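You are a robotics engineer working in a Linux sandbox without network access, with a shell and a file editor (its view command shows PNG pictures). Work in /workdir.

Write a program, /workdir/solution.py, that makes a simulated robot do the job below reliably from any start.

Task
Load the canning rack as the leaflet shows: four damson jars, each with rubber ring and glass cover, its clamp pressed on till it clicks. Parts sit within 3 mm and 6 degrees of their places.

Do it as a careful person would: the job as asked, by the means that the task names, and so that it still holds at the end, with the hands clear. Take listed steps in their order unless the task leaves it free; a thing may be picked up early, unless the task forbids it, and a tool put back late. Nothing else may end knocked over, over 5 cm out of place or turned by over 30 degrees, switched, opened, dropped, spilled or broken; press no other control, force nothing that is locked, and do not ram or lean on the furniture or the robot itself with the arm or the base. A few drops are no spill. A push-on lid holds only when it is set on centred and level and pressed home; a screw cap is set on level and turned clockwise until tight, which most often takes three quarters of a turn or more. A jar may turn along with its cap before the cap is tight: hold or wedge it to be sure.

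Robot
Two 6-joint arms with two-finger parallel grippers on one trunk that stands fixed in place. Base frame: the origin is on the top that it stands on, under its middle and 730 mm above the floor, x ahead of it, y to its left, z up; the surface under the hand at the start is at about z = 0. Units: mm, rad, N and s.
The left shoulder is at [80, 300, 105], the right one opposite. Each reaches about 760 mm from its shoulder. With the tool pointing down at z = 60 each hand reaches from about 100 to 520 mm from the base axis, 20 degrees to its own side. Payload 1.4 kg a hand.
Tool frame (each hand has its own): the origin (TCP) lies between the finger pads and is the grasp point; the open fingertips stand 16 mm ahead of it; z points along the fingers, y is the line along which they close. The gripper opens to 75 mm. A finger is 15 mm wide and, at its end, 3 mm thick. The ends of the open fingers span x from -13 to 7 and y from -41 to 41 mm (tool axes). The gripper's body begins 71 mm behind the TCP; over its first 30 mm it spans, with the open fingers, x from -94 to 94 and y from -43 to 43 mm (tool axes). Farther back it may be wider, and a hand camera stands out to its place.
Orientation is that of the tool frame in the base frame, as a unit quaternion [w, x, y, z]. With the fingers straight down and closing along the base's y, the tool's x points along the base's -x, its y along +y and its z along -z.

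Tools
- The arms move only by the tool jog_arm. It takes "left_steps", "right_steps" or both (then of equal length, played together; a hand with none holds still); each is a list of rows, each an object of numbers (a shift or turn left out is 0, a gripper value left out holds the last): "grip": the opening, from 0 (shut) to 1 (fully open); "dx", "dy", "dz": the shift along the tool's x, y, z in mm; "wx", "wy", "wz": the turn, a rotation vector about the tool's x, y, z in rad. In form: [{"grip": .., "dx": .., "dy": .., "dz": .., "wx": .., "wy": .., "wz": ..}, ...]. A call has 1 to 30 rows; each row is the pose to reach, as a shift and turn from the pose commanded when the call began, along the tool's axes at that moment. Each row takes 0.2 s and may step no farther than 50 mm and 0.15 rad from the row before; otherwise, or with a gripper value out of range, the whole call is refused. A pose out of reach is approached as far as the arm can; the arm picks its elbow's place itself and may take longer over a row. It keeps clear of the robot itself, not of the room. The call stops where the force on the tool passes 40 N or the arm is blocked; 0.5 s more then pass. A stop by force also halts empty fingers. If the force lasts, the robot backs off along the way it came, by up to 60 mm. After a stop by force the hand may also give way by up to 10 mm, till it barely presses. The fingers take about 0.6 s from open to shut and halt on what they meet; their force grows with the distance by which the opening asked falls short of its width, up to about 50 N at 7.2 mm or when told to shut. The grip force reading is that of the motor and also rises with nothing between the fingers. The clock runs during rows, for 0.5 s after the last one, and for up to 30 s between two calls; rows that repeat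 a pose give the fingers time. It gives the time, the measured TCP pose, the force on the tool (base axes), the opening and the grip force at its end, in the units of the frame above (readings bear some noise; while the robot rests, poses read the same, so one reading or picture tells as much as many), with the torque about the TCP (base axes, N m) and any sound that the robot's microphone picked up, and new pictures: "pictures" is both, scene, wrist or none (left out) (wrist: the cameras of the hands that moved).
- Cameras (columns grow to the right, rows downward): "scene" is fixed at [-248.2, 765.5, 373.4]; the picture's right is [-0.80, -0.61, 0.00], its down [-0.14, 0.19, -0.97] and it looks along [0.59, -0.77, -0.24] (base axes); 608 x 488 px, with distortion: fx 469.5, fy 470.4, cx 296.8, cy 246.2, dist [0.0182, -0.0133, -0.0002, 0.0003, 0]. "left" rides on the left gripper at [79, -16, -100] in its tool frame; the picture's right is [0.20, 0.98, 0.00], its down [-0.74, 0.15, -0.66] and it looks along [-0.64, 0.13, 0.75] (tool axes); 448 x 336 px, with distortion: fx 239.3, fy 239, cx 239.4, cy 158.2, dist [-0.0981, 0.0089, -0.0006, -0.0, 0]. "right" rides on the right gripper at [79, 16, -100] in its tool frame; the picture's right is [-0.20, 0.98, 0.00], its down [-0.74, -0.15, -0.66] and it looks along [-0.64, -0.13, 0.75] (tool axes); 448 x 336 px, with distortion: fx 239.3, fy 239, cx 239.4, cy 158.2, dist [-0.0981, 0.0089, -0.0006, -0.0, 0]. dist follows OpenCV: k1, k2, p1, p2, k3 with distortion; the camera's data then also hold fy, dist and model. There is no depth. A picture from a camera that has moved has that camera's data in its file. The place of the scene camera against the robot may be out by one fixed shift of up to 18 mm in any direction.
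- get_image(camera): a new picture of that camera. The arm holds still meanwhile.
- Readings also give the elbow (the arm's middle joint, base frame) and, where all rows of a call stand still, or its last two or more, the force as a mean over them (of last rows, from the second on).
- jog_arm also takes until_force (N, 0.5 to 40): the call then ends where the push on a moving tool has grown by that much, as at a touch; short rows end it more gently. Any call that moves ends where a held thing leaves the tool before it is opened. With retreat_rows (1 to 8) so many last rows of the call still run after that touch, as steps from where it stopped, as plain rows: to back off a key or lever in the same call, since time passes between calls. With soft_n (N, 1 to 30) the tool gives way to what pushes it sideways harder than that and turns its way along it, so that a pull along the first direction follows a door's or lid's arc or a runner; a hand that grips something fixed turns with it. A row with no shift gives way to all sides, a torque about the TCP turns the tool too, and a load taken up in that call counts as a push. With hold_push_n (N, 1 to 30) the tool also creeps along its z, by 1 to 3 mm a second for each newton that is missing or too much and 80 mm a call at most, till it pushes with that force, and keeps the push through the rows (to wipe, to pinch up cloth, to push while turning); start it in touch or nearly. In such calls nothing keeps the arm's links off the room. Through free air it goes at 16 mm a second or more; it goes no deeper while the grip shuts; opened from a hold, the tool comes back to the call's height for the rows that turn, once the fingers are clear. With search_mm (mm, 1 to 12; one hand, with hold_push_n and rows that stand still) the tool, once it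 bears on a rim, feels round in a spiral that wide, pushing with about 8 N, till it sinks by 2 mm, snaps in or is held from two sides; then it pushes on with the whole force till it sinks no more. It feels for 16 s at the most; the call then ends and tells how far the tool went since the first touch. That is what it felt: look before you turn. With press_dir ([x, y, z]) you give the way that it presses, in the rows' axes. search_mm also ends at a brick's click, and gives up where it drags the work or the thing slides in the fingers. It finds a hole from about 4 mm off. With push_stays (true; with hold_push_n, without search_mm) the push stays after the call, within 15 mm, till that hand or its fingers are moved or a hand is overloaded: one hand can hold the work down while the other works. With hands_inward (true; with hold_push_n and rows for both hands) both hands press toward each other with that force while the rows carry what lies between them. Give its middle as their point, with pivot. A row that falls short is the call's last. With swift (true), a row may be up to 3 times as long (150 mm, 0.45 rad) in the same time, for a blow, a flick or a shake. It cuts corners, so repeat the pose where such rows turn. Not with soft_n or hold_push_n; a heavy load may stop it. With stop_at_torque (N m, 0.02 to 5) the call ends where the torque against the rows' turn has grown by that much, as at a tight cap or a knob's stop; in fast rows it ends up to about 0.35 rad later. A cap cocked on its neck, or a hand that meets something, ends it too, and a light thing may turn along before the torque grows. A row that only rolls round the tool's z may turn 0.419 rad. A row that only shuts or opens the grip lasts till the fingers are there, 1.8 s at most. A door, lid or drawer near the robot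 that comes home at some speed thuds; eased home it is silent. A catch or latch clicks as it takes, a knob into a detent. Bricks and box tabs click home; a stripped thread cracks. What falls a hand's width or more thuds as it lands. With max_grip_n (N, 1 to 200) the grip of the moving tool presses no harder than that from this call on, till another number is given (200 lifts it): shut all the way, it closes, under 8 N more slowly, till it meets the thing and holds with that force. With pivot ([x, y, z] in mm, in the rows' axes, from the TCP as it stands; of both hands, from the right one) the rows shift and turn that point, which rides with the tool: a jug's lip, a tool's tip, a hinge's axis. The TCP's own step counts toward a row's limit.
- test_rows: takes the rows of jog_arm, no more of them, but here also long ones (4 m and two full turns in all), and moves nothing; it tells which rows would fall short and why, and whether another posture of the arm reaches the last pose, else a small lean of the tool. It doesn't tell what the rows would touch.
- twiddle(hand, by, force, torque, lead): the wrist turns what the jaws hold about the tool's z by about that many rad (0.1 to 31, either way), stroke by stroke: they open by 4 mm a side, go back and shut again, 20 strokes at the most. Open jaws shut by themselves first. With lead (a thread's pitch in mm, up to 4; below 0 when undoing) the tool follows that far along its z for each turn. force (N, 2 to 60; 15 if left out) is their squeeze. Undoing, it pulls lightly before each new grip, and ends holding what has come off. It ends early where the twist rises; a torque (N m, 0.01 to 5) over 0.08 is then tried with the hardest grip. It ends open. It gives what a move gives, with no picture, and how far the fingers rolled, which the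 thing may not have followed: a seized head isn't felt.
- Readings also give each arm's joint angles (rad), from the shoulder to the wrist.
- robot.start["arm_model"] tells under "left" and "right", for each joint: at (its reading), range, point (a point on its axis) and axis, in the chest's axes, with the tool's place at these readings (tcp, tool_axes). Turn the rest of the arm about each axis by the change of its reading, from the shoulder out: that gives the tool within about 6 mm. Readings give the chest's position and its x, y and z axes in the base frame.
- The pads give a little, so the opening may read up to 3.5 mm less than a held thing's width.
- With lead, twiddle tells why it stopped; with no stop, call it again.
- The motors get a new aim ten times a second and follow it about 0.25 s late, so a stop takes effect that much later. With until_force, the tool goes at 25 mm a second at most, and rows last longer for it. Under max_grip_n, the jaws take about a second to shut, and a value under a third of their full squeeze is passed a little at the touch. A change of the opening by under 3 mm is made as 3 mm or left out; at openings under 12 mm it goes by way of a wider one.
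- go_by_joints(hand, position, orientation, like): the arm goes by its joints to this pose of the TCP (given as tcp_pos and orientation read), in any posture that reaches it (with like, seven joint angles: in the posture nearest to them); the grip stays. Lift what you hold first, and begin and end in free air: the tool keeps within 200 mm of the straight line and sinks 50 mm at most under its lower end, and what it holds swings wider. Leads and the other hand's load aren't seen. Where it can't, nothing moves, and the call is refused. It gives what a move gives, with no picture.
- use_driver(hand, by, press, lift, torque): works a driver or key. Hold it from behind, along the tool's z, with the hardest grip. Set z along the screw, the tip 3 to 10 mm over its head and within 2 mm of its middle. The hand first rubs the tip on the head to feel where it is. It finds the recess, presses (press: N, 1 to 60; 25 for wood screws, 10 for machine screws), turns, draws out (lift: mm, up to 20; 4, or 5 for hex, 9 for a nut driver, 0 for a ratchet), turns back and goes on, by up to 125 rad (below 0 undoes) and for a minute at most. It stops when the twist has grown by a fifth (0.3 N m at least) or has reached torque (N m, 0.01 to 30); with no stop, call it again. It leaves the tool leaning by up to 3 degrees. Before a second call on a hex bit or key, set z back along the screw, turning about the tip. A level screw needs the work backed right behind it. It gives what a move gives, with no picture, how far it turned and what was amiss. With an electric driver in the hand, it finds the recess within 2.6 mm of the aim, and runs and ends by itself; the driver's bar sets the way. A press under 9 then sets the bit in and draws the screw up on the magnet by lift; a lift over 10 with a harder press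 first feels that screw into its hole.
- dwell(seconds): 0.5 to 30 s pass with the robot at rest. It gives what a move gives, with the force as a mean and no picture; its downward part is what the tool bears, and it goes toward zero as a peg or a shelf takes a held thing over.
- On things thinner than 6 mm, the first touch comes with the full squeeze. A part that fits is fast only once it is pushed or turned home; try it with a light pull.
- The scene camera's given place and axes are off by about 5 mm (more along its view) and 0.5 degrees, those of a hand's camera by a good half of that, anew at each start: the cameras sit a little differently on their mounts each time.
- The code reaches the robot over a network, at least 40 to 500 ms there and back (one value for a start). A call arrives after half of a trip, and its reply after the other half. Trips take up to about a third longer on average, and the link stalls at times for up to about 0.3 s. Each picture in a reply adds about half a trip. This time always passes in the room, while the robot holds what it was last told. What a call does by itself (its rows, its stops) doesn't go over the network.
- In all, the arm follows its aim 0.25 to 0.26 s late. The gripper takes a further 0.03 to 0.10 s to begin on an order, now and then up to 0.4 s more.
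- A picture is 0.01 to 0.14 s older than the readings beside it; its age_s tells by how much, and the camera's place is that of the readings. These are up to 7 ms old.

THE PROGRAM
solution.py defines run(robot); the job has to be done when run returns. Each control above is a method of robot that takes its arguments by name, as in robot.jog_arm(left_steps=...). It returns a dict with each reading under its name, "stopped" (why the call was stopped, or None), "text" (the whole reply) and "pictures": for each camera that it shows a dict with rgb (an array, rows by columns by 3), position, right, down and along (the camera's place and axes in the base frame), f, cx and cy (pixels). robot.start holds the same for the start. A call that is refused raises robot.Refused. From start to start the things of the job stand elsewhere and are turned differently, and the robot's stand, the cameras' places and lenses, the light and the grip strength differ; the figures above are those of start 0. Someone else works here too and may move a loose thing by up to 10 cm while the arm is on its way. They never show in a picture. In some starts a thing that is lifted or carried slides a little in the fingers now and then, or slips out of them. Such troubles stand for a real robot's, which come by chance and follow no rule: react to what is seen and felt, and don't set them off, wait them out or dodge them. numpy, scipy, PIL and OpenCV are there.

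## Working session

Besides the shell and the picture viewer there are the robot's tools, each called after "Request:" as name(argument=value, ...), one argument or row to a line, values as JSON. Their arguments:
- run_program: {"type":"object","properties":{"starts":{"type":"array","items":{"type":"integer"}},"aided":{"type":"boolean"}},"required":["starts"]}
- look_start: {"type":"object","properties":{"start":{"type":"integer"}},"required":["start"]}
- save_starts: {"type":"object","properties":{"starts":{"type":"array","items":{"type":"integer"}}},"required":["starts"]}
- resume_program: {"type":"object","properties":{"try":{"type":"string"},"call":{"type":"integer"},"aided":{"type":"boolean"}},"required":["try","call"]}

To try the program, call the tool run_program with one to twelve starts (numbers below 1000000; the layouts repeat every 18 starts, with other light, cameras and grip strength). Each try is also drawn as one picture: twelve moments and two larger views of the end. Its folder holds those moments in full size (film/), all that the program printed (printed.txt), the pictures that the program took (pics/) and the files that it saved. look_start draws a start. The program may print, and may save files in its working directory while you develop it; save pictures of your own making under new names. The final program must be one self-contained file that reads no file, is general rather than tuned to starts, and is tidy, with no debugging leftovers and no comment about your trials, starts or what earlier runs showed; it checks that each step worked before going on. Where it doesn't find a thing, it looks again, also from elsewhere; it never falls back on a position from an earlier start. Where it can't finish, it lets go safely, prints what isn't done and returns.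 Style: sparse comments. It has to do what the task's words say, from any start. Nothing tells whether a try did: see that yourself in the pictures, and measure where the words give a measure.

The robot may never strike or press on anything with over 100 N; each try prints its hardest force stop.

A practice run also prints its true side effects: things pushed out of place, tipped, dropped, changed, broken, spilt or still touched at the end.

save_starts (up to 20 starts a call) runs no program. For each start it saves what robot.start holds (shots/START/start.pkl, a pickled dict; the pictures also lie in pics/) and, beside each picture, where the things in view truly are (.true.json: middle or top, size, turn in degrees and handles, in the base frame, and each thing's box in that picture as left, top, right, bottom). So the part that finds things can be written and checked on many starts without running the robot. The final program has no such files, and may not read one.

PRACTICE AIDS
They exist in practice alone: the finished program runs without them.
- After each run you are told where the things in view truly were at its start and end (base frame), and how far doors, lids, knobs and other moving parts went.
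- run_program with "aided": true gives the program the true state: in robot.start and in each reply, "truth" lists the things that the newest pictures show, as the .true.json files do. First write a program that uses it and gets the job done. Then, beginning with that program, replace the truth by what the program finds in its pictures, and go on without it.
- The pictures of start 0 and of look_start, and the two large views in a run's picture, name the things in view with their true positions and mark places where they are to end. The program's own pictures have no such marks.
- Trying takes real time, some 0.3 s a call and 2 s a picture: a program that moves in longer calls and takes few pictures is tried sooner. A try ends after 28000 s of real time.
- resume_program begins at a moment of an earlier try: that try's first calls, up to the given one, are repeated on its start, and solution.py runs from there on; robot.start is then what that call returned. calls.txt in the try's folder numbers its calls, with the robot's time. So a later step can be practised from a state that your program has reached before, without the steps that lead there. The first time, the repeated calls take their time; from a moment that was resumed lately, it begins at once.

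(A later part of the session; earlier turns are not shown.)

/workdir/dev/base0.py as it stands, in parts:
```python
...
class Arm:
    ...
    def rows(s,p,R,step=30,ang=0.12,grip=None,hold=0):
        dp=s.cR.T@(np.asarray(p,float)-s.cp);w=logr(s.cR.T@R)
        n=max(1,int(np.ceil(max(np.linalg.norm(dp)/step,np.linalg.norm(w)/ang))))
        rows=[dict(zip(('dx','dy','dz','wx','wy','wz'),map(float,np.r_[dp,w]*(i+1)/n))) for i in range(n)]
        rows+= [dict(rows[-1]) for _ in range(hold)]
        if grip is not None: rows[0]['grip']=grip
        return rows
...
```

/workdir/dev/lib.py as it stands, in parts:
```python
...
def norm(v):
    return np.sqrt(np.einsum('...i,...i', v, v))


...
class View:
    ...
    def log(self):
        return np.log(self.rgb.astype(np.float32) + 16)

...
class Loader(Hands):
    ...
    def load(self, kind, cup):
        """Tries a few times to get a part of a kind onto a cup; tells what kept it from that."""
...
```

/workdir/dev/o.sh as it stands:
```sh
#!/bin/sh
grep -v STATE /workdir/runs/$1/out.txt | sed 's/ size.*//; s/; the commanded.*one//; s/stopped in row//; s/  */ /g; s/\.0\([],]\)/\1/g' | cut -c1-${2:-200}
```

```bash
cd /workdir && cat > dev/snaps.py <<'E'
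import pickle,sys,glob,re,numpy as np
for d in sorted(sum([glob.glob(f'runs/{r}_start*') for r in sys.argv[1:]],[])):
    try: R,N=pickle.load(open(d+'/log.pkl','rb'))
    except Exception as e: continue
    out=open(d+'/out.txt').read().split('\n')
    hold=None;rows=[];cur=[]
    for l in out:
        m=re.match(r'\[(\d+)\] --- clamp .* (left|right) hold (\d+) lean ([\d.]+) stop None',l)
        if m: hold=m[2][0]+m[3]+'/'+m[4]
        m=re.match(r'\[(\d+)\] press ([\d.]+) \[\s*(\S+)\s+(\S+)\s+([^\]\s]+)\s*\]',l)
        if m:
            n=int(m[1]);f=float(m[2]);tr=R[n][2].get('truth') or []
            side='left' if hold[0]=='l' else 'right'
            p=np.array(R[n][2].get(side+'_tcp_pos',R[n-1][2][side+'_tcp_pos']))
            def near(name,q):
                L=[t for t in tr if t['name']==name]
                return min(L,key=lambda t:np.linalg.norm(np.array(t['centre'])-q)) if L else None
            c=near('spring clamp',p)
            if c is None: continue
            cc=np.array(c['centre']);j=near('damson jar',cc);v=near('glass jar cover',cc);r=near('rubber sealing ring',cc)
            s='snap' in l
            if f==12: cur=[];rows.append((n,hold,cur))
            cur.append((f,float(m[5]),s,cc,c['tilt'],c['yaw'],j and j['centre'],v and v['centre'],r and r['centre']))
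    print('==',d[5:])
    for n,h,cur in rows:
        f,fz,s,cc,t,y,j,v,r=cur[-1]
        o=lambda a:None if a is None else (np.array(a)-cc)[:2].tolist()
        print(f' {n:5d} {h:9s}', 'SNAP' if s else 'no  ',' '.join(f'{c[1]:4.0f}' for c in cur).ljust(20),'z',cc[2],'t',t,'y',y,'jar',o(j),'cov',o(v),v and v[2],'ring',o(r))
E
python3 dev/snaps.py 031 033
```

```text
== 031_start0
   943 r4/24.0   SNAP   12   21            z 88.0 t 0 y 89.0 jar [0.0, 0.0] cov [0.0, 0.0] 90.0 ring [0.0, 0.0]
  1047 r2/12.0   SNAP   13   19            z 88.0 t 0 y -90.0 jar [0.0, 0.0] cov [1.0, 1.0] 90.0 ring [0.0, 1.0]
  1138 r2/12.0   SNAP   16   20            z 88.0 t 0 y 91.0 jar [0.0, 0.0] cov [-1.0, 0.0] 90.0 ring [-1.0, -1.0]
  1306 r2/10.08  SNAP   13   22            z 88.0 t 0 y 90.0 jar [0.0, 0.0] cov [0.0, 0.0] 90.0 ring [0.0, 0.0]
== 031_start1
   821 r4/24.0   SNAP   14   19            z 88.0 t 0 y 89.0 jar [0.0, 0.0] cov [-1.0, 0.0] 90.0 ring [-1.0, 0.0]
   900 r2/11.99  SNAP   14                 z 88.0 t 0 y -90.0 jar [0.0, 0.0] cov [1.0, 0.0] 90.0 ring [1.0, 0.0]
  1003 l2/12.0   SNAP   13   21            z 88.0 t 2 y 89.0 jar [0.0, 0.0] cov [0.0, 1.0] 90.0 ring [-1.0, 0.0]
  1103 r2/12.0   no     10   16   22   29  z 88.0 t 9 y 89.0 jar [-25.0, -3.0] cov [-19.0, -1.0] 92.0 ring [-20.0, -2.0]
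  1126 r2/12.0   SNAP   16   21            z 88.0 t 1 y 89.0 jar [0.0, 0.0] cov [1.0, 0.0] 90.0 ring [0.0, 0.0]
== 031_start3
  1223 l2/12.0   SNAP   11   18            z 88.0 t 0 y 90.0 jar [0.0, 0.0] cov [-1.0, 1.0] 90.0 ring [0.0, 0.0]
  1312 l2/12.0   SNAP   13   20            z 88.0 t 0 y 90.0 jar [0.0, 0.0] cov [0.0, 1.0] 90.0 ring [0.0, 0.0]
== 031_start4
   910 l4/24.0   SNAP   13   20            z 88.0 t 0 y 90.0 jar [0.0, 0.0] cov [0.0, 0.0] 90.0 ring [1.0, 0.0]
  1053 r4/24.0   SNAP   15   21            z 88.0 t 0 y 90.0 jar [0.0, 0.0] cov [-1.0, -1.0] 90.0 ring [-1.0, -1.0]
  1156 l2/12.0   SNAP   15                 z 88.0 t 0 y 90.0 jar [0.0, 0.0] cov [0.0, 0.0] 90.0 ring [0.0, 1.0]
  1265 r4/24.0   SNAP   15   22            z 88.0 t 0 y 90.0 jar [0.0, 0.0] cov [-1.0, 0.0] 90.0 ring [-1.0, 0.0]
== 031_start5
  2016 l2/12.0   SNAP   13   18            z 88.0 t 0 y 89.0 jar [0.0, -1.0] cov [-1.0, 0.0] 90.0 ring [-1.0, 0.0]
  2098 r4/24.01  no     14   20   25   32  z 92.0 t 14 y 100.0 jar [-7.0, 2.0] cov [-5.0, 1.0] 91.0 ring [-6.0, 2.0]
  2535 l38/24.0  no     13   21   25   30  z 80.0 t 0 y 90.0 jar [12.0, -2.0] cov [-43.0, 2.0] 41.0 ring [13.0, -2.0]
  2562 l38/24.0  no     15   20   25   30  z 81.0 t 0 y 89.0 jar [18.0, -4.0] cov [-37.0, 0.0] 41.0 ring [18.0, -3.0]
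  2596 l38/24.0  no     16   19   22   32  z 81.0 t 1 y 90.0 jar [21.0, -5.0] cov [-34.0, -1.0] 41.0 ring [22.0, -4.0]
  2672 l6/36.0   SNAP   12                 z 88.0 t 1 y -90.0 jar [0.0, 0.0] cov [10.0, 61.0] 70.0 ring [1.0, 0.0]
== 031_start7
   902 r4/24.0   SNAP   15   21            z 88.0 t 0 y 90.0 jar [0.0, 0.0] cov [-1.0, 0.0] 90.0 ring [0.0, 0.0]
  1010 r2/12.0   SNAP   16   22            z 88.0 t 0 y 90.0 jar [0.0, 0.0] cov [0.0, 0.0] 90.0 ring [1.0, 0.0]
  1071 r2/12.0   SNAP   10   19            z 88.0 t 0 y 90.0 jar [0.0, 0.0] cov [-1.0, 0.0] 90.0 ring [-1.0, 0.0]
  1180 r2/12.0   SNAP   14   20            z 88.0 t 0 y -89.0 jar [0.0, 0.0] cov [-1.0, 0.0] 90.0 ring [-1.0, 0.0]
== 033_start39
  1099 l2/12.0   SNAP   11                 z 88.0 t 0 y 90.0 jar [0.0, 0.0] cov [0.0, 0.0] 90.0 ring [0.0, 1.0]
  1380 r6/36.0   no     12   21   26   30  z 80.0 t 0 y 91.0 jar [10.0, 2.0] cov [-95.0, 1.0] 90.0 ring [10.0, 2.0]
  1407 r6/36.0   no     11   18   28   32  z 80.0 t 0 y 90.0 jar [10.0, 1.0] cov [-95.0, 0.0] 90.0 ring [10.0, 1.0]
  1569 l48/24.0  SNAP   14   19            z 88.0 t 0 y 90.0 jar [0.0, 0.0] cov [22.0, -69.0] 18.0 ring [0.0, 0.0]
  1618 l0/0.0    SNAP   14   21            z 88.0 t 0 y 90.0 jar [0.0, 0.0] cov [-1.0, -1.0] 90.0 ring [0.0, -1.0]
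  1739 r4/24.0   no     14   23   30   35  z 88.0 t 0 y 92.0 jar [5.0, 1.0] cov [6.0, 0.0] 90.0 ring [6.0, 2.0]
  1760 r4/24.0   no     15   22   28   33  z 88.0 t 0 y 92.0 jar [5.0, 1.0] cov [5.0, 0.0] 90.0 ring [6.0, 1.0]
  1782 r4/24.0   no     12   21   27   34  z 88.0 t 0 y 92.0 jar [5.0, 1.0] cov [5.0, 1.0] 90.0 ring [5.0, 1.0]
  1851 r48/24.0  SNAP   12   22            z 88.0 t 0 y -90.0 jar [0.0, 0.0] cov [-1.0, 0.0] 90.0 ring [-1.0, 0.0]
== 033_start41
   941 r6/36.0   SNAP   11   19   26       z 88.0 t 0 y 91.0 jar [0.0, 0.0] cov [0.0, 0.0] 90.0 ring [1.0, 0.0]
  1006 r2/12.0   no     14   21   27   33  z 88.0 t 0 y 90.0 jar [5.0, 1.0] cov [4.0, 0.0] 90.0 ring [5.0, 1.0]
  1038 r2/12.0   no     16   23   26   31  z 88.0 t 0 y 91.0 jar [6.0, 1.0] cov [5.0, 1.0] 90.0 ring [6.0, 1.0]
  1065 r2/12.0   no     14   20   26   32  z 88.0 t 0 y 91.0 jar [4.0, -1.0] cov [3.0, 0.0] 90.0 ring [4.0, -1.0]
  1176 l6/36.0   SNAP   12   18            z 88.0 t 0 y 90.0 jar [0.0, 0.0] cov [-1.0, 1.0] 90.0 ring [0.0, 1.0]
  1276 l0/0.0    SNAP   15                 z 88.0 t 0 y 89.0 jar [0.0, 0.0] cov [0.0, 1.0] 90.0 ring [0.0, 0.0]
  1321 r2/11.99  SNAP   14   20            z 88.0 t 1 y 91.0 jar [0.0, 0.0] cov [0.0, -1.0] 90.0 ring [-1.0, -1.0]
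== 033_start42
   918 r4/24.0   SNAP   12   20   26       z 88.0 t 0 y 90.0 jar [0.0, 0.0] cov [-2.0, 0.0] 90.0 ring [0.0, 0.0]
  1021 r2/12.0   SNAP   14   22            z 88.0 t 0 y 89.0 jar [0.0, 0.0] cov [0.0, 0.0] 90.0 ring [0.0, 0.0]
  1136 r2/12.0   SNAP   16   23            z 88.0 t 0 y -91.0 jar [0.0, 0.0] cov [0.0, -1.0] 90.0 ring [0.0, -1.0]
  1241 r2/12.0   no     16   22   27   32  z 88.0 t 0 y 89.0 jar [3.0, 0.0] cov [4.0, 0.0] 90.0 ring [3.0, 0.0]
  1262 r2/12.0   SNAP   15   22            z 88.0 t 0 y 90.0 jar [0.0, 0.0] cov [0.0, 0.0] 90.0 ring [0.0, 0.0]
== 033_start44
   858 r4/24.0   no     12   19   25   31  z 88.0 t 0 y 91.0 jar [4.0, 0.0] cov [5.0, 0.0] 90.0 ring [4.0, 0.0]
   882 r4/24.0   SNAP   15                 z 88.0 t 0 y 91.0 jar [0.0, 0.0] cov [1.0, 0.0] 90.0 ring [0.0, 1.0]
   975 r2/12.0   SNAP   14   21            z 88.0 t 0 y 90.0 jar [0.0, 0.0] cov [1.0, 0.0] 90.0 ring [1.0, 0.0]
  1040 r2/12.0   SNAP   14   20            z 88.0 t 0 y 89.0 jar [0.0, 0.0] cov [1.0, -1.0] 90.0 ring [0.0, 0.0]
  1117 r2/5.54   SNAP   12   17            z 88.0 t 1 y 90.0 jar [0.0, 0.0] cov [0.0, -1.0] 90.0 ring [-1.0, -1.0]
== 033_start45
   936 r2/12.0   SNAP   11   20            z 88.0 t 0 y -90.0 jar [0.0, 0.0] cov [0.0, 1.0] 90.0 ring [1.0, 1.0]
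  1005 r2/12.0   SNAP   13   20            z 88.0 t 0 y 91.0 jar [0.0, 0.0] cov [0.0, 0.0] 90.0 ring [0.0, 1.0]
  1201 r2/12.0   SNAP   13                 z 88.0 t 1 y 90.0 jar [0.0, 0.0] cov [1.0, 0.0] 90.0 ring [0.0, 0.0]
  1292 r2/12.0   no     16   24   28   32  z 88.0 t 0 y -89.0 jar [4.0, 0.0] cov [4.0, 1.0] 90.0 ring [4.0, 0.0]
  1324 r2/12.0   SNAP   14   22            z 88.0 t 1 y -90.0 jar [0.0, 0.0] cov [-1.0, 0.0] 90.0 ring [-1.0, -1.0]
== 033_start46
  1033 r2/12.0   SNAP   14                 z 88.0 t 0 y 90.0 jar [0.0, 0.0] cov [1.0, 0.0] 90.0 ring [0.0, 0.0]
  1121 r2/12.0   no     13                 z 89.0 t 0 y 90.0 jar [0.0, 0.0] cov [0.0, 1.0] 90.0 ring [0.0, 1.0]
  1212 r2/12.0   SNAP   13   20            z 88.0 t 0 y 90.0 jar [0.0, 0.0] cov [-1.0, 0.0] 90.0 ring [0.0, 0.0]
  1315 r0/0.0    SNAP   13                 z 88.0 t 0 y -89.0 jar [0.0, 0.0] cov [-1.0, 0.0] 90.0 ring [0.0, 0.0]
== 033_start47
  1069 r2/12.0   SNAP   13   20            z 88.0 t 0 y -91.0 jar [1.0, 0.0] cov [2.0, 0.0] 90.0 ring [1.0, 0.0]
  1165 r2/12.0   SNAP   13   21            z 88.0 t 0 y 90.0 jar [0.0, 0.0] cov [0.0, 1.0] 90.0 ring [0.0, -1.0]
  1253 r2/12.0   SNAP   14   20            z 88.0 t 0 y 89.0 jar [0.0, 0.0] cov [-1.0, 0.0] 90.0 ring [-1.0, 0.0]
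== 033_start48
  1123 l2/12.0   no     12   19   24   29  z 88.0 t 0 y 90.0 jar [5.0, 0.0] cov [4.0, 1.0] 90.0 ring [5.0, 0.0]
  1145 l2/12.0   no     11   18   24   29  z 88.0 t 0 y 90.0 jar [3.0, 2.0] cov [2.0, 1.0] 90.0 ring [3.0, 1.0]
  1168 l2/12.0   no     14   21   25   31  z 88.0 t 0 y 90.0 jar [5.0, -1.0] cov [4.0, -1.0] 90.0 ring [5.0, -2.0]
  1364 l6/36.0   SNAP   14   20   25       z 88.0 t 1 y 90.0 jar [0.0, 0.0] cov [-1.0, 0.0] 90.0 ring [0.0, 0.0]
  1407 l4/24.0   no     12   18   26   29  z 88.0 t 0 y 89.0 jar [0.0, 0.0] cov [0.0, 0.0] 90.0 ring [0.0, -1.0]
  1434 l4/24.0   no     10   17   22   28  z 88.0 t 0 y 89.0 jar [0.0, 0.0] cov [0.0, 0.0] 90.0 ring [0.0, -1.0]
  1461 l4/24.0   no      8   16   22   26  z 88.0 t 0 y 89.0 jar [0.0, 0.0] cov [0.0, 1.0] 90.0 ring [0.0, 0.0]
  1806 r4/24.0   no      8   17   24    3  z 38.0 t 55 y 89.0 jar [-85.0, 0.0] cov [-84.0, 0.0] 90.0 ring [-84.0, 1.0]
  1900 r49/36.0  no      1   11   16   26  z 32.0 t 6 y -93.0 jar [-89.0, 29.0] cov [-88.0, 29.0] 90.0 ring [-89.0, 30.0]
  1970 r4/24.0   no      4   12   21   26  z 52.0 t 8 y -91.0 jar [-77.0, 13.0] cov [-76.0, 13.0] 90.0 ring [-77.0, 14.0]
  2003 r4/24.0   no      6   15   22   30  z 52.0 t 0 y -88.0 jar [-82.0, 8.0] cov [-82.0, 8.0] 90.0 ring [-82.0, 9.0]
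  2112 l48/24.0  no      1    9   17   25  z 35.0 t 5 y -89.0 jar [-83.0, -27.0] cov [-83.0, -27.0] 90.0 ring [-83.0, -26.0]
  2147 l48/24.0  no      3   14   23   30  z 35.0 t 4 y -89.0 jar [-89.0, -16.0] cov [-89.0, -16.0] 90.0 ring [-89.0, -15.0]
  2408 l49/36.0  no      0    9   18   27  z 35.0 t 4 y -88.0 jar [-83.0, -27.0] cov [-83.0, -27.0] 90.0 ring [-83.0, -26.0]
  2433 l49/36.0  no      1   10   20    0  z 35.0 t 7 y -88.0 jar [-87.0, -21.0] cov [-87.0, -21.0] 90.0 ring [-87.0, -20.0]
  2470 l49/36.0  no      6   14   22   32  z 43.0 t 16 y -87.0 jar [-83.0, -20.0] cov [-83.0, -20.0] 90.0 ring [-83.0, -19.0]
  2533 l0/0.01   SNAP   12   20            z 88.0 t 0 y 90.0 jar [0.0, 0.0] cov [-1.0, 0.0] 90.0 ring [-1.0, -1.0]
  2576 r2/11.99  SNAP   15   21            z 88.0 t 1 y 91.0 jar [0.0, 0.0] cov [-1.0, 0.0] 90.0 ring [0.0, 0.0]
== 033_start50
  1083 l2/12.0   SNAP   11   20            z 88.0 t 0 y 90.0 jar [0.0, 0.0] cov [0.0, 1.0] 90.0 ring [0.0, 0.0]
  1204 r4/24.0   SNAP   15                 z 88.0 t 0 y 90.0 jar [0.0, 0.0] cov [1.0, -1.0] 90.0 ring [0.0, -1.0]
  1273 r48/24.0  SNAP   15                 z 89.0 t 0 y -90.0 jar [0.0, 0.0] cov [0.0, 0.0] 90.0 ring [0.0, 0.0]
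  1355 l2/12.0   SNAP   14   19            z 88.0 t 0 y 90.0 jar [0.0, 0.0] cov [-1.0, 0.0] 90.0 ring [0.0, -1.0]
== 033_start51
  1056 l2/12.0   SNAP   12   19            z 88.0 t 0 y 90.0 jar [0.0, 0.0] cov [-1.0, 0.0] 90.0 ring [0.0, 0.0]
  1143 r4/24.0   no     13                 z 88.0 t 0 y 90.0 jar [3.0, -1.0] cov [3.0, -1.0] 90.0 ring [2.0, -2.0]
  1219 l2/12.0   SNAP   14                 z 88.0 t 0 y 90.0 jar [0.0, 0.0] cov [-1.0, 0.0] 90.0 ring [-1.0, -1.0]
  1323 r4/24.0   no     14   21   25   31  z 88.0 t 0 y 90.0 jar [3.0, 1.0] cov [4.0, 1.0] 90.0 ring [3.0, 1.0]
  1345 r4/24.0   SNAP   12   20   25       z 89.0 t 1 y 90.0 jar [0.0, 0.0] cov [-2.0, 0.0] 91.0 ring [0.0, -1.0]
== 033_start52
   899 r2/12.0   SNAP   12   20            z 88.0 t 0 y 90.0 jar [0.0, 0.0] cov [-1.0, -1.0] 90.0 ring [0.0, -1.0]
   992 r2/12.0   SNAP   16   21            z 88.0 t 0 y 91.0 jar [0.0, 0.0] cov [-1.0, 0.0] 90.0 ring [0.0, 1.0]
  1085 r2/12.0   SNAP   14   22            z 88.0 t 0 y 90.0 jar [0.0, 0.0] cov [-1.0, 0.0] 90.0 ring [0.0, -1.0]
  1178 r2/12.0   SNAP   16   21            z 88.0 t 0 y 91.0 jar [0.0, 0.0] cov [-1.0, 0.0] 90.0 ring [-1.0, -1.0]
== 033_start53
  1049 r4/24.0   no     14   20   23   30  z 89.0 t 3 y 89.0 jar [1.0, 0.0] cov [3.0, 0.0] 91.0 ring [0.0, 0.0]
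  1076 r4/24.0   no      9   20   22   28  z 88.0 t 0 y 89.0 jar [0.0, 0.0] cov [1.0, 0.0] 90.0 ring [-1.0, 0.0]
  1109 r4/24.0   no     11   16   23   27  z 88.0 t 0 y 89.0 jar [0.0, 0.0] cov [2.0, 0.0] 90.0 ring [-1.0, 0.0]
  1333 r48/24.0  no     -0    5    8   18  z 43.0 t 17 y -94.0 jar [-79.0, 34.0] cov [-80.0, 34.0] 90.0 ring [-79.0, 34.0]
  1363 r48/24.0  no      1   12   20   30  z 35.0 t 6 y 89.0 jar [-84.0, 24.0] cov [-85.0, 24.0] 90.0 ring [-84.0, 24.0]
  1485 l4/24.0   no      5   13   24   25  z 36.0 t 7 y 90.0 jar [-87.0, -19.0] cov [-88.0, -19.0] 90.0 ring [-87.0, -19.0]
  1519 l4/24.0   no      6   18   25   30  z 51.0 t 6 y 92.0 jar [-93.0, -6.0] cov [-94.0, -6.0] 90.0 ring [-93.0, -6.0]
  1609 l49/36.0  no      0   10   20   27  z 32.0 t 8 y 93.0 jar [-89.0, -30.0] cov [-90.0, -30.0] 90.0 ring [-89.0, -30.0]
  1640 l49/36.0  no      1   -0   21   32  z 35.0 t 0 y 91.0 jar [-91.0, -20.0] cov [-92.0, -20.0] 90.0 ring [-91.0, -20.0]
  1671 l49/36.0  no      5   15   24   29  z 42.0 t 15 y 92.0 jar [-95.0, -10.0] cov [-96.0, -10.0] 90.0 ring [-95.0, -10.0]
  1748 r48/24.0  no      2    7   18   23  z 35.0 t 7 y 90.0 jar [-93.0, 19.0] cov [-94.0, 20.0] 90.0 ring [-93.0, 19.0]
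  1814 r4/24.01  no      4   12   18    3  z 37.0 t 32 y 88.0 jar [-60.0, 18.0] cov [-61.0, 19.0] 90.0 ring [-60.0, 18.0]
  1838 r4/24.01  no      0   11   20    2  z 39.0 t 90 y 90.0 jar [-79.0, 4.0] cov [-80.0, 5.0] 90.0 ring [-79.0, 4.0]
  1872 r4/24.01  no      0   10   19   24  z 41.0 t 64 y 88.0 jar [-105.0, 16.0] cov [-106.0, 17.0] 90.0 ring [-105.0, 16.0]
  1934 r48/23.99 no      0    9   20   27   12   20   31 z 43.0 t 17 y -93.0 jar [-78.0, 22.0] cov [-79.0, 23.0] 90.0 ring [-78.0, 22.0]
  2231 r2/11.99  no      1   13   23   33  z 51.0 t 4 y -91.0 jar [-83.0, 8.0] cov [1.0, -77.0] 18.0 ring [-83.0, 7.0]
  2295 r6/35.99  no      9   -0    1   36  z 35.0 t 39 y -89.0 jar [-61.0, 12.0] cov [24.0, -72.0] 18.0 ring [-62.0, 11.0]
  2324 r6/35.99  no     -0    6   15   24  z 36.0 t 32 y -90.0 jar [-68.0, 5.0] cov [17.0, -79.0] 18.0 ring [-68.0, 4.0]
  2407 r48/24.0  no      1   10   16   23  z 43.0 t 17 y 86.0 jar [-81.0, 16.0] cov [4.0, -68.0] 18.0 ring [-81.0, 15.0]
  2431 r48/24.0  no      1    6   17   24  z 44.0 t 18 y 85.0 jar [-75.0, 21.0] cov [10.0, -63.0] 18.0 ring [-75.0, 20.0]
  2510 r48/23.99 no      2   12   18   26  z 43.0 t 17 y 87.0 jar [-84.0, 15.0] cov [1.0, -69.0] 18.0 ring [-84.0, 14.0]
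  2604 r44/24.0  no      0   11   20   32  z 35.0 t 7 y -93.0 jar [-90.0, 20.0] cov [-5.0, -64.0] 18.0 ring [-90.0, 19.0]
  2628 r44/24.0  no      1    8   18   26  z 34.0 t 6 y -91.0 jar [-89.0, 25.0] cov [-4.0, -62.0] 18.0 ring [-89.0, 24.0]
  2652 r44/24.0  no      1    7   17   25  z 34.0 t 6 y -91.0 jar [-88.0, 24.0] cov [-3.0, -63.0] 18.0 ring [-89.0, 23.0]
  2729 r6/36.0   no      8   19    3   37  z 36.0 t 27 y 89.0 jar [-62.0, 11.0] cov [23.0, -76.0] 18.0 ring [-63.0, 10.0]
  2756 r6/36.0   no      2   14   21   30  z 33.0 t 57 y 91.0 jar [-51.0, 15.0] cov [-52.0, 14.0] 90.0 ring [-52.0, 14.0]
  2792 r6/36.0   no      6   14   23   32  z 38.0 t 88 y 93.0 jar [-64.0, 9.0] cov [-65.0, 8.0] 90.0 ring [-65.0, 8.0]
  2985 r44/24.0  no      1    9   20   26  z 37.0 t 8 y -91.0 jar [-89.0, 25.0] cov [-4.0, -63.0] 18.0 ring [-90.0, 24.0]
  3010 r44/24.0  no      2   10   18   26  z 37.0 t 6 y -91.0 jar [-88.0, 25.0] cov [-3.0, -62.0] 18.0 ring [-89.0, 24.0]
  3042 r44/24.0  no      0    9   18   27  z 37.0 t 6 y -90.0 jar [-87.0, 28.0] cov [-1.0, -59.0] 18.0 ring [-87.0, 27.0]
  3101 r48/24.0  no      1    9   19   26  z 43.0 t 17 y 87.0 jar [-83.0, 18.0] cov [3.0, -69.0] 18.0 ring [-83.0, 17.0]
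  3133 r48/24.0  no      6   13   22   30  z 43.0 t 17 y 87.0 jar [-95.0, 9.0] cov [-9.0, -78.0] 18.0 ring [-95.0, 8.0]
  3221 l2/12.0   no     12   18   24   30  z 88.0 t 0 y 90.0 jar [-4.0, 2.0] cov [-5.0, 1.0] 90.0 ring [-4.0, 2.0]
  3255 l2/12.0   SNAP   11   18            z 88.0 t 0 y 90.0 jar [0.0, -1.0] cov [0.0, -1.0] 90.0 ring [0.0, -1.0]
  3311 r2/12.0   SNAP   13   20            z 88.0 t 0 y -90.0 jar [0.0, 0.0] cov [0.0, 0.0] 90.0 ring [0.0, 0.0]
```

```bash
cd /workdir && python3 - <<'E'
import pickle,re,numpy as np
for run,lo,hi in (('033_start48',1398,1475),('033_start53',1040,1125)):
    R,N=pickle.load(open(f'runs/{run}/log.pkl','rb'))
    print('==',run)
    for i in range(lo,hi):
        n,kw,d=R[i]
        h=re.findall(r'heard:.*',d['text'])
        tr=d.get('truth') or []
        if h: print(i,n,h)
        if tr and i%1==0:
            side='left' if 'start48' in run else 'right'
            q=np.array([430,-2 if 'start48' in run else -47,88])
            s=''
            for nm in ('spring clamp','glass jar cover','rubber sealing ring','damson jar'):
                L=[t for t in tr if t['name']==nm]
                if L:
                    t=min(L,key=lambda t:np.linalg.norm((np.array(t['centre'])-q)[:2])); s+=f" {nm[-5:]} {[int(x) for x in t['centre']]} t{t['tilt']}"
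            print(i,s)
E
```

```text
== 033_start48
1398  clamp [431, -1, 109] t1 cover [431, -1, 90] t0  ring [429, -2, 83] t0 n jar [430, -2, 53] t0
1399  clamp [431, -1, 113] t1 cover [431, -1, 90] t0  ring [429, -2, 83] t0 n jar [430, -2, 53] t0
1400  clamp [429, 1, 111] t1 cover [431, -1, 90] t0  ring [429, -2, 83] t0 n jar [430, -2, 53] t0
1401  clamp [431, -1, 115] t1 cover [431, -1, 90] t0  ring [429, -2, 83] t0 n jar [430, -2, 53] t0
1402  clamp [431, -1, 115] t1 cover [431, -1, 90] t0  ring [429, -2, 83] t0 n jar [430, -2, 53] t0
1403  clamp [431, -1, 115] t1 cover [431, -1, 90] t0  ring [429, -2, 83] t0 n jar [430, -2, 53] t0
1404  clamp [431, -2, 90] t1 cover [431, -2, 90] t0  ring [430, -2, 83] t0 n jar [430, -2, 53] t0
1405  clamp [431, -2, 90] t1 cover [431, -2, 90] t0  ring [430, -2, 83] t0 n jar [430, -2, 53] t0
1406  clamp [430, -1, 89] t0 cover [431, -1, 90] t0  ring [430, -2, 83] t0 n jar [430, -2, 53] t0
1407  clamp [430, -2, 88] t0 cover [430, -1, 90] t0  ring [430, -2, 83] t0 n jar [430, -2, 53] t0
1408  clamp [430, -1, 88] t0 cover [430, -1, 90] t0  ring [430, -2, 83] t0 n jar [430, -2, 53] t0
1409  clamp [430, -1, 88] t0 cover [430, -1, 90] t0  ring [430, -2, 83] t0 n jar [430, -2, 53] t0
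1410  clamp [430, -1, 88] t0 cover [430, -1, 90] t0  ring [430, -2, 83] t0 n jar [430, -2, 53] t0
1411  clamp [430, -1, 88] t0 cover [430, -1, 90] t0  ring [430, -2, 83] t0 n jar [430, -2, 53] t0
1412  clamp [430, -1, 88] t0 cover [430, -1, 90] t0  ring [430, -2, 83] t0 n jar [430, -1, 53] t0
1413  clamp [430, -1, 88] t0 cover [430, -1, 90] t0  ring [430, -2, 83] t0 n jar [430, -1, 53] t0
1414  clamp [430, -1, 88] t0 cover [430, -1, 90] t0  ring [430, -2, 83] t0 n jar [430, -1, 53] t0
1415  clamp [430, -1, 88] t0 cover [430, -1, 90] t0  ring [430, -2, 83] t0 n jar [430, -1, 53] t0
1416  clamp [430, -1, 88] t0 cover [430, -1, 90] t0  ring [430, -2, 83] t0 n jar [430, -1, 53] t0
1417  clamp [430, -1, 88] t0 cover [430, -1, 90] t0  ring [430, -2, 83] t0 n jar [430, -1, 53] t0
1418  clamp [426, 2, 122] t1 cover [426, 2, 123] t1  ring [426, 1, 117] t1 n jar [425, 2, 86] t1
1419  clamp [429, -1, 131] t1 cover [429, -1, 133] t1  ring [429, -2, 126] t1 n jar [429, -1, 96] t1
1420  clamp [429, -1, 131] t1 cover [429, 0, 133] t1  ring [428, -1, 126] t1 n jar [428, -1, 96] t1
1421  clamp [430, -3, 106] t1 cover [430, -3, 108] t1  ring [430, -3, 101] t1 n jar [429, -3, 71] t1
1422  clamp [430, -3, 110] t0 cover [430, -3, 111] t0  ring [430, -4, 105] t0 n jar [430, -3, 74] t0
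1423  clamp [430, -3, 109] t0 cover [430, -3, 111] t0  ring [430, -4, 104] t0 n jar [430, -3, 74] t0
1424  clamp [430, -3, 118] t1 cover [430, -3, 120] t1  ring [430, -4, 113] t1 n jar [430, -4, 83] t1
1425  clamp [430, -3, 118] t1 cover [430, -3, 120] t1  ring [430, -4, 113] t1 n jar [430, -4, 83] t1
1426  clamp [430, -3, 118] t1 cover [430, -3, 120] t1  ring [430, -4, 113] t1 n jar [430, -4, 83] t1
1427  clamp [430, -3, 116] t1 cover [430, -3, 117] t1  ring [430, -4, 111] t1 n jar [430, -4, 80] t1
1428  clamp [430, -3, 116] t1 cover [430, -3, 117] t1  ring [430, -4, 111] t1 n jar [430, -4, 80] t1
1429  clamp [430, -3, 116] t1 cover [430, -3, 117] t1  ring [430, -4, 111] t1 n jar [430, -4, 80] t1
1430  clamp [430, -3, 112] t0 cover [430, -3, 114] t0  ring [430, -4, 107] t0 n jar [430, -3, 77] t0
1431  clamp [430, -3, 88] t0 cover [431, -3, 90] t0  ring [430, -4, 83] t0 n jar [430, -3, 53] t0
1432  clamp [430, -3, 88] t0 cover [431, -3, 90] t0  ring [430, -4, 83] t0 n jar [430, -3, 53] t0
1433  clamp [430, -3, 88] t0 cover [430, -3, 90] t0  ring [430, -4, 83] t0 n jar [430, -3, 53] t0
1434  clamp [430, -3, 88] t0 cover [430, -3, 90] t0  ring [430, -4, 83] t0 n jar [430, -3, 53] t0
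1435  clamp [430, -3, 88] t0 cover [430, -3, 90] t0  ring [430, -4, 83] t0 n jar [430, -3, 53] t0
1436  clamp [430, -3, 88] t0 cover [431, -3, 90] t0  ring [430, -4, 83] t0 n jar [430, -3, 53] t0
1437  clamp [430, -3, 88] t0 cover [431, -3, 90] t0  ring [430, -4, 83] t0 n jar [430, -3, 53] t0
1438  clamp [430, -3, 88] t0 cover [431, -3, 90] t0  ring [430, -4, 83] t0 n jar [430, -3, 53] t0
1439  clamp [430, -3, 88] t0 cover [431, -3, 90] t0  ring [430, -4, 83] t0 n jar [430, -3, 53] t0
1440  clamp [430, -3, 88] t0 cover [431, -3, 90] t0  ring [430, -4, 83] t0 n jar [430, -3, 53] t0
1441  clamp [430, -3, 88] t0 cover [431, -3, 90] t0  ring [430, -4, 83] t0 n jar [430, -3, 53] t0
1442  clamp [430, -3, 88] t0 cover [430, -3, 90] t0  ring [430, -4, 83] t0 n jar [430, -3, 53] t0
1443  clamp [430, -3, 88] t0 cover [430, -3, 90] t0  ring [430, -4, 83] t0 n jar [430, -3, 53] t0
1444  clamp [430, -3, 88] t0 cover [431, -3, 90] t0  ring [430, -4, 83] t0 n jar [430, -3, 53] t0
1445  clamp [429, -3, 126] t0 cover [429, -3, 128] t0  ring [429, -3, 121] t0 n jar [429, -3, 91] t0
1446  clamp [429, -4, 134] t1 cover [429, -4, 136] t1  ring [429, -5, 129] t1 n jar [429, -5, 99] t1
1447  clamp [429, -4, 134] t1 cover [429, -4, 136] t1  ring [429, -5, 129] t1 n jar [429, -5, 99] t1
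1448  clamp [428, -5, 107] t0 cover [429, -4, 108] t0  ring [428, -5, 102] t0 n jar [428, -5, 71] t0
1449  clamp [429, -3, 111] t1 cover [429, -3, 113] t1  ring [429, -4, 106] t1 n jar [429, -4, 76] t1
1450  clamp [427, -1, 111] t0 cover [427, -1, 113] t0  ring [427, -2, 106] t0 n jar [427, -2, 76] t0
1451  clamp [429, -3, 115] t1 cover [429, -3, 116] t1  ring [429, -4, 110] t1 n jar [429, -4, 79] t1
1452  clamp [427, -2, 111] t0 cover [428, -1, 113] t0  ring [427, -2, 106] t0 n jar [427, -2, 76] t0
1453  clamp [430, -4, 116] t1 cover [430, -3, 118] t1  ring [430, -4, 111] t1 n jar [430, -4, 81] t1
1454  clamp [429, -3, 115] t1 cover [429, -3, 117] t1  ring [429, -4, 110] t1 n jar [429, -4, 80] t1
1455  clamp [429, -3, 115] t1 cover [429, -3, 117] t1  ring [429, -4, 110] t1 n jar [429, -4, 80] t1
1456  clamp [429, -3, 115] t1 cover [429, -3, 117] t1  ring [429, -4, 110] t1 n jar [429, -4, 80] t1
1457  clamp [429, -3, 115] t1 cover [430, -3, 116] t1  ring [429, -4, 110] t1 n jar [430, -4, 79] t1
1458  clamp [429, -3, 89] t1 cover [430, -2, 90] t1  ring [429, -3, 84] t1 n jar [430, -3, 53] t1
1459  clamp [429, -3, 89] t1 cover [430, -2, 90] t0  ring [429, -3, 83] t0 n jar [430, -3, 53] t0
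1460  clamp [429, -3, 88] t0 cover [429, -2, 90] t0  ring [429, -3, 83] t0 n jar [429, -3, 53] t0
1461  clamp [429, -3, 88] t0 cover [429, -2, 90] t0  ring [429, -3, 83] t0 n jar [429, -3, 53] t0
1462  clamp [429, -2, 88] t0 cover [429, -2, 90] t0  ring [429, -3, 83] t0 n jar [429, -3, 53] t0
1463  clamp [428, -2, 88] t0 cover [429, -2, 90] t0  ring [428, -3, 83] t0 n jar [428, -2, 53] t0
1464  clamp [428, -2, 88] t0 cover [429, -2, 90] t0  ring [428, -3, 83] t0 n jar [428, -2, 53] t0
1465  clamp [428, -2, 88] t0 cover [429, -2, 90] t0  ring [428, -3, 83] t0 n jar [428, -2, 53] t0
1466  clamp [428, -2, 88] t0 cover [429, -2, 90] t0  ring [428, -3, 83] t0 n jar [428, -2, 53] t0
1467  clamp [428, -2, 88] t0 cover [429, -2, 90] t0  ring [428, -3, 83] t0 n jar [428, -2, 53] t0
1468  clamp [428, -2, 88] t0 cover [429, -2, 90] t0  ring [428, -3, 83] t0 n jar [428, -2, 53] t0
1469  clamp [428, -2, 88] t0 cover [428, -1, 90] t0  ring [428, -2, 83] t0 n jar [428, -2, 53] t0
1470  clamp [428, -2, 88] t0 cover [428, -1, 90] t0  ring [428, -2, 83] t0 n jar [428, -2, 53] t0
1471  clamp [428, -2, 88] t0 cover [428, -1, 90] t0  ring [428, -2, 83] t0 n jar [428, -2, 53] t0
1472  clamp [427, -2, 132] t1 cover [428, -1, 134] t1  ring [427, -2, 127] t1 n jar [428, -2, 97] t1
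1473  clamp [427, -2, 165] t1 cover [427, -1, 167] t1  ring [427, -2, 160] t1 n jar [427, -2, 130] t1
1474  clamp [423, 145, 68] t73 cover [326, -2, 90] t0  ring [326, -1, 83] t0 n jar [325, -1, 53] t0
== 033_start53
1040  clamp [429, -48, 112] t0 cover [434, -48, 92] t4  ring [429, -47, 83] t0 n jar [429, -47, 53] t0
1041  clamp [429, -48, 112] t0 cover [434, -48, 92] t4  ring [429, -47, 83] t0 n jar [429, -47, 53] t0
1042  clamp [429, -48, 114] t0 cover [434, -48, 92] t4  ring [429, -47, 83] t0 n jar [429, -47, 53] t0
1043  clamp [429, -47, 114] t0 cover [434, -48, 92] t4  ring [429, -47, 83] t0 n jar [429, -47, 53] t0
1044  clamp [429, -47, 114] t0 cover [434, -48, 92] t4  ring [429, -47, 83] t0 n jar [429, -47, 53] t0
1045  clamp [429, -47, 114] t0 cover [434, -48, 92] t4  ring [429, -47, 83] t0 n jar [429, -47, 53] t0
1046  clamp [430, -47, 91] t0 cover [434, -48, 92] t4  ring [430, -48, 84] t1 n jar [430, -48, 53] t0
1047  clamp [430, -47, 91] t0 cover [434, -48, 92] t4  ring [430, -48, 84] t1 n jar [430, -48, 53] t0
1048  clamp [430, -47, 91] t0 cover [434, -48, 92] t4  ring [430, -48, 84] t1 n jar [430, -48, 53] t0
1049  clamp [430, -47, 91] t0 cover [434, -48, 92] t4  ring [430, -48, 84] t1 n jar [430, -48, 53] t0
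1050  clamp [430, -47, 91] t0 cover [434, -48, 92] t4  ring [430, -48, 83] t0 n jar [430, -48, 53] t0
1051  clamp [429, -47, 90] t2 cover [434, -48, 92] t4  ring [430, -48, 84] t2 n jar [430, -48, 53] t0
1052  clamp [429, -47, 90] t2 cover [434, -48, 92] t4  ring [430, -48, 84] t2 n jar [430, -48, 53] t0
1053  clamp [429, -47, 90] t2 cover [434, -48, 92] t4  ring [430, -48, 83] t0 n jar [430, -48, 53] t0
1054  clamp [429, -47, 90] t3 cover [434, -48, 92] t4  ring [430, -48, 84] t2 n jar [430, -48, 53] t0
1055  clamp [428, -47, 90] t3 cover [433, -48, 91] t3  ring [429, -48, 84] t1 n jar [430, -48, 53] t0
1056  clamp [429, -47, 91] t3 cover [433, -48, 91] t3  ring [429, -48, 83] t0 n jar [430, -48, 53] t0
1057  clamp [429, -48, 89] t3 cover [432, -48, 91] t3  ring [429, -48, 84] t1 n jar [430, -48, 53] t0
1058  clamp [429, -48, 89] t3 cover [432, -48, 91] t3  ring [429, -48, 84] t1 n jar [430, -48, 53] t0
1059  clamp [429, -48, 89] t2 cover [432, -48, 91] t2  ring [429, -48, 84] t1 n jar [430, -48, 53] t0
1060  clamp [422, -52, 120] t4 cover [425, -53, 122] t4  ring [422, -53, 115] t3 n jar [422, -53, 85] t3
1061  clamp [428, -50, 135] t3 cover [429, -50, 137] t3  ring [427, -50, 130] t3 n jar [426, -50, 100] t3
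1062  clamp [428, -50, 135] t3 cover [429, -50, 137] t3  ring [427, -50, 130] t3 n jar [426, -50, 100] t3
1063  clamp [431, -48, 108] t2 cover [432, -48, 110] t2  ring [430, -48, 103] t2 n jar [430, -48, 73] t2
1064  clamp [429, -47, 110] t2 cover [431, -47, 112] t2  ring [428, -47, 105] t2 n jar [428, -47, 75] t2
1065  clamp [429, -47, 118] t1 cover [430, -47, 120] t1  ring [428, -47, 113] t1 n jar [429, -47, 83] t1
1066  clamp [429, -47, 118] t1 cover [430, -47, 120] t1  ring [428, -47, 113] t1 n jar [428, -47, 83] t1
1067  clamp [429, -47, 118] t1 cover [430, -47, 119] t1  ring [428, -47, 113] t1 n jar [428, -47, 82] t1
1068  clamp [429, -47, 118] t1 cover [430, -47, 119] t1  ring [428, -47, 113] t1 n jar [428, -47, 82] t1
1069  clamp [429, -47, 118] t1 cover [430, -47, 119] t1  ring [428, -47, 112] t1 n jar [428, -47, 82] t1
1070  clamp [429, -47, 115] t1 cover [430, -47, 116] t1  ring [428, -47, 110] t1 n jar [428, -47, 79] t1
1071  clamp [429, -47, 114] t1 cover [430, -47, 116] t1  ring [428, -47, 109] t1 n jar [428, -47, 79] t1
1072  clamp [429, -47, 109] t2 cover [430, -47, 111] t2  ring [428, -47, 104] t2 n jar [428, -47, 74] t2
1073  clamp [430, -46, 89] t1 cover [431, -47, 91] t1  ring [429, -47, 84] t1 n jar [429, -47, 54] t1
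1074  clamp [430, -46, 89] t1 cover [431, -47, 91] t1  ring [429, -47, 84] t1 n jar [429, -47, 54] t1
1075  clamp [430, -47, 89] t1 cover [431, -47, 90] t1  ring [429, -47, 84] t1 n jar [429, -47, 53] t1
1076  clamp [430, -47, 89] t1 cover [431, -47, 90] t1  ring [429, -47, 84] t1 n jar [429, -47, 53] t1
1077  clamp [430, -47, 89] t1 cover [431, -47, 90] t1  ring [429, -47, 84] t1 n jar [429, -47, 53] t1
1078  clamp [429, -47, 88] t0 cover [430, -47, 90] t0  ring [428, -47, 83] t0 n jar [428, -47, 53] t0
1079  clamp [429, -47, 88] t0 cover [430, -47, 90] t0  ring [428, -47, 83] t0 n jar [428, -47, 53] t0
1080  clamp [429, -47, 88] t0 cover [430, -47, 90] t0  ring [428, -47, 83] t0 n jar [429, -47, 53] t0
1081  clamp [429, -47, 88] t0 cover [430, -47, 90] t0  ring [428, -47, 83] t0 n jar [429, -47, 53] t0
1082  clamp [429, -47, 88] t0 cover [430, -47, 90] t0  ring [428, -47, 83] t0 n jar [429, -47, 53] t0
1083  clamp [429, -47, 88] t0 cover [430, -47, 90] t0  ring [428, -47, 83] t0 n jar [429, -47, 53] t0
1084  clamp [429, -47, 88] t0 cover [430, -47, 90] t0  ring [428, -47, 83] t0 n jar [429, -47, 53] t0
1085  clamp [429, -47, 88] t0 cover [430, -47, 90] t0  ring [428, -47, 83] t0 n jar [429, -47, 53] t0
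1086  clamp [429, -46, 88] t0 cover [430, -47, 90] t0  ring [428, -47, 83] t0 n jar [429, -47, 53] t0
1087  clamp [427, -47, 124] t0 cover [428, -48, 126] t0  ring [426, -48, 119] t0 n jar [427, -48, 89] t0
1088  clamp [426, -48, 128] t1 cover [427, -49, 129] t1  ring [425, -49, 123] t1 n jar [426, -49, 92] t1
1089  clamp [428, -47, 131] t0 cover [429, -47, 133] t0  ring [427, -47, 126] t0 n jar [428, -47, 96] t0
1090  clamp [428, -47, 131] t0 cover [429, -47, 133] t0  ring [427, -47, 126] t0 n jar [428, -47, 96] t0
1091  clamp [430, -44, 113] t0 cover [432, -44, 115] t0  ring [429, -44, 108] t0 n jar [430, -44, 78] t0
1092  clamp [431, -46, 114] t0 cover [432, -46, 115] t0  ring [430, -46, 109] t0 n jar [431, -46, 78] t0
1093  clamp [429, -47, 114] t0 cover [430, -48, 116] t0  ring [428, -48, 109] t0 n jar [429, -48, 79] t0
1094  clamp [429, -48, 114] t0 cover [430, -48, 116] t0  ring [428, -48, 109] t0 n jar [429, -48, 79] t0
1095  clamp [429, -48, 114] t0 cover [430, -48, 116] t0  ring [428, -48, 109] t0 n jar [429, -48, 79] t0
1096  clamp [429, -48, 115] t0 cover [430, -48, 116] t0  ring [428, -48, 110] t0 n jar [429, -48, 79] t0
1097  clamp [429, -48, 115] t1 cover [430, -48, 116] t0  ring [428, -48, 110] t0 n jar [429, -48, 79] t0
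1098  clamp [429, -48, 115] t1 cover [430, -48, 116] t1  ring [428, -48, 110] t1 n jar [429, -48, 79] t1
1099  clamp [429, -47, 115] t1 cover [430, -48, 117] t1  ring [428, -48, 110] t1 n jar [429, -48, 80] t1
1100  clamp [429, -47, 115] t1 cover [430, -48, 117] t1  ring [428, -48, 110] t1 n jar [429, -48, 80] t1
1101  clamp [429, -47, 115] t1 cover [430, -48, 117] t1  ring [428, -48, 110] t1 n jar [429, -48, 80] t1
1102  clamp [429, -47, 115] t1 cover [430, -48, 117] t1  ring [428, -48, 110] t1 n jar [429, -47, 80] t1
1103  clamp [429, -47, 115] t1 cover [430, -48, 117] t1  ring [428, -47, 110] t1 n jar [429, -47, 80] t1
1104  clamp [429, -47, 115] t1 cover [430, -48, 117] t1  ring [428, -47, 110] t1 n jar [429, -47, 80] t1
1105  clamp [429, -47, 113] t0 cover [430, -47, 115] t0  ring [428, -47, 108] t0 n jar [429, -47, 78] t0
1106  clamp [429, -47, 88] t0 cover [430, -47, 90] t0  ring [428, -47, 83] t0 n jar [429, -47, 53] t0
1107  clamp [429, -47, 88] t0 cover [430, -47, 90] t0  ring [428, -47, 83] t0 n jar [429, -47, 53] t0
1108  clamp [429, -47, 88] t0 cover [430, -47, 90] t0  ring [428, -47, 83] t0 n jar [429, -47, 53] t0
1109  clamp [429, -47, 88] t0 cover [430, -47, 90] t0  ring [428, -47, 83] t0 n jar [429, -47, 53] t0
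1110  clamp [429, -47, 88] t0 cover [430, -47, 90] t0  ring [428, -47, 83] t0 n jar [429, -47, 53] t0
1111  clamp [428, -47, 88] t0 cover [430, -47, 90] t0  ring [427, -47, 83] t0 n jar [428, -47, 53] t0
1112  clamp [428, -47, 88] t0 cover [430, -47, 90] t0  ring [427, -47, 83] t0 n jar [428, -47, 53] t0
1113  clamp [429, -47, 88] t0 cover [430, -47, 90] t0  ring [428, -47, 83] t0 n jar [429, -47, 53] t0
1114  clamp [428, -47, 88] t0 cover [430, -47, 90] t0  ring [427, -47, 83] t0 n jar [428, -47, 53] t0
1115  clamp [428, -47, 88] t0 cover [430, -47, 90] t0  ring [427, -47, 83] t0 n jar [428, -47, 53] t0
1116  clamp [429, -47, 88] t0 cover [430, -47, 90] t0  ring [428, -47, 83] t0 n jar [428, -47, 53] t0
1117  clamp [428, -47, 88] t0 cover [430, -47, 90] t0  ring [427, -47, 83] t0 n jar [428, -47, 53] t0
1118  clamp [428, -47, 88] t0 cover [430, -47, 90] t0  ring [427, -47, 83] t0 n jar [428, -47, 53] t0
1119  clamp [428, -47, 88] t0 cover [430, -47, 90] t0  ring [427, -47, 83] t0 n jar [428, -47, 53] t0
1120  clamp [427, -48, 126] t0 cover [429, -48, 128] t0  ring [426, -48, 121] t0 n jar [427, -48, 91] t0
1121  clamp [427, -48, 126] t0 cover [429, -48, 128] t0  ring [426, -48, 121] t0 n jar [427, -48, 91] t0
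1122  clamp [426, -48, 162] t1 cover [427, -48, 164] t1  ring [425, -48, 157] t1 n jar [426, -48, 127] t1
1123  clamp [323, 97, 83] t2 cover [325, -48, 90] t0  ring [326, -48, 83] t0 n jar [326, -48, 53] t0
1124  clamp [323, 97, 83] t2 cover [325, -48, 90] t0  ring [326, -48, 83] t0 n jar [326, -48, 53] t0
```

```bash
cd /workdir && dev/o.sh 033_start39 230 | awk '/--- clamp/ {f=1} f' | grep -v KEPT | sed -n '14,62p' | grep -vE 'locate|shut'
```

```text
[252] check jar [-0.16 -1.19 0.15] 0.36 0.65 TRUE [430, 152, 53] t0 y-97.0
[258] inspect jar 3 0.77 0.24 [415.35 412.28 46.55] 0.0 TRUE [413, 410, 47] t0 y86.0
[258] --- jar [415.35 412.28 46.55] left hold 1 lean 10.0 stop None
[280] in hand 0.47 [-0.19 -0. 0.27] [ 0.03 1.61 -0. ] gap 57.0 at [433.24 49.2 88.72] TRUE [431, 47, 88] t0 y41.0
[289] entry True [-0.44 0.04 1.48] want [429.8 50.2 19.47] TRUE [427, 49, 78] t1 y41.0
[292] down [ 7.15 -5.64 10.97] [ 4.6 -2.1 4.6] TRUE [429, 48, 66] t10 y41.0
[295] in hand 0.58 [ 1.83 -0.09 -0.62] [ -0.01 -12.73 -0. ] gap 57.1 at [427.54 49.96 92.49] TRUE [423, 49, 94] t13 y42.0
[298] in hand 0.56 [-0.08 -0.05 0.05] [ 0.02 -0.45 0. ] gap 57.1 at [431.19 51.28 88.82] TRUE [428, 50, 89] t1 y41.0
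[301] entry True [ 0.02 -0.47 -0.42] want [431.01 49.52 19.15] TRUE [428, 48, 75] t0 y42.0
[304] down [ 0.32 -1.14 1.36] [ 1.4 -0.1 -0.7] TRUE [428, 48, 56] t0 y40.0
[314] check jar [-0.73 -0.64 0.22] 0.39 0.63 TRUE [429, 47, 53] t0 y41.0
[321] inspect jar 3 0.73 0.37 [150.4 51.73 29.04] 87.99 TRUE [150, 50, 28] t88 y-86.0
[321] --- jar [150.4 51.73 29.04] right hold 6 lean 2.01 stop (array([ 325.59, -327.69, 40.98]), np.float64(88.0))
[343] in hand 0.74 [0.13 0.12 0.54] [ 0.02 -0.34 -0. ] gap 53.4 at [ 300.66 -303.17 63.71] TRUE [303, -305, 64] t88 y-137.0
[357] entry False [-0.65 0.26 -1.2 ] want [ 325.59 -327.69 40.98] TRUE [304, -304, 46] t89 y-135.0
[359] down [-0.62 0.69 -2.66] [-0.2 0.4 -1.1] TRUE [302, -304, 40] t88 y-137.0
[361] --- jar [ 300.85 -302.95 42.2 ] left hold 12 lean 53.0 stop None
[382] in hand 0.57 [ 0.11 0.01 -0.42] [ 0. -0.44 0. ] gap 53.9 at [326.56 153.12 90.73] TRUE [326, 149, 91] t1 y96.0
[388] entry True [ 0.48 -0.05 0.44] want [324.72 156.11 17.95] TRUE [325, 152, 74] t3 y96.0
[391] down [-0.45 1.02 0.81] [ 1.5 -0.1 2. ] TRUE [324, 153, 54] t1 y96.0
[401] check jar [-0.16 0.37 0.16] 0.24 0.57 TRUE [324, 153, 53] t0 y96.0
[410] inspect jar 3 0.58 0.3 [143.06 384.96 29.06] 88.01 TRUE [143, 382, 28] t88 y94.0
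[410] --- jar [143.06 384.96 29.06] left hold 5 lean 28.11 stop (array([365.87, 421.57, 40.98]), np.float64(88.0))
[424] in hand 0.83 [ 0.72 -0.01 0.68] [-0.01 -0.76 -0. ] gap 53.1 at [364.99 389.08 62.62] TRUE [364, 388, 61] t88 y-179.0
[426] entry True [-0.12 0.17 -1.07] want [365.87 421.57 40.98] TRUE [366, 387, 44] t90 y-179.0
[428] down [-0.25 0.06 -0.97] [-2.4 -0.9 -0.8] TRUE [366, 387, 40] t89 y-179.0
[430] --- jar [365.87 386.59 42.2 ] left hold 17 lean 38.0 stop None
[446] in hand 0.46 [ 0.91 -0.06 0.46] [ 0.01 -0.38 0. ] gap 55.7 at [323.32 51.74 88.08] TRUE [322, 49, 87] t2 y-107.0
[451] entry True [-0.15 0.39 -0.14] want [328.64 51.49 18.98] TRUE [328, 49, 75] t2 y-107.0
[454] down [ 0.19 -4.17 0.44] [-0.7 2.2 2.3] TRUE [327, 46, 54] t4 y-107.0
[462] check jar [-0.08 0.17 -0.1 ] 0.29 0.61 TRUE [325, 48, 53] t0 y-107.0
[470] inspect ring 3 0.61 0.44 [ 291.64 -183.48 27.79] 0.02 TRUE [292, -185, 27] t0 y-90.0
[470] unseat 6.05 right [0.01 1. 0. ]
[479] tipped 56.6 TRUE [291, -186, 33] t14 y-90.0
[481] shifted 56.6 [-2.12 1.25 0.32] TRUE [289, -195, 33] t15 y-90.0
[491] inspect ring 3 0.73 0.38 [ 289.03 -193.49 28.71] 30.97 TRUE [289, -195, 28] t31 y-87.0
[491] --- ring [ 289.03 -193.49 28.71] right hold 1 lean 30.97 stop (array([258.03, -2.63, 14.5 ]), np.float64(0.0))
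```

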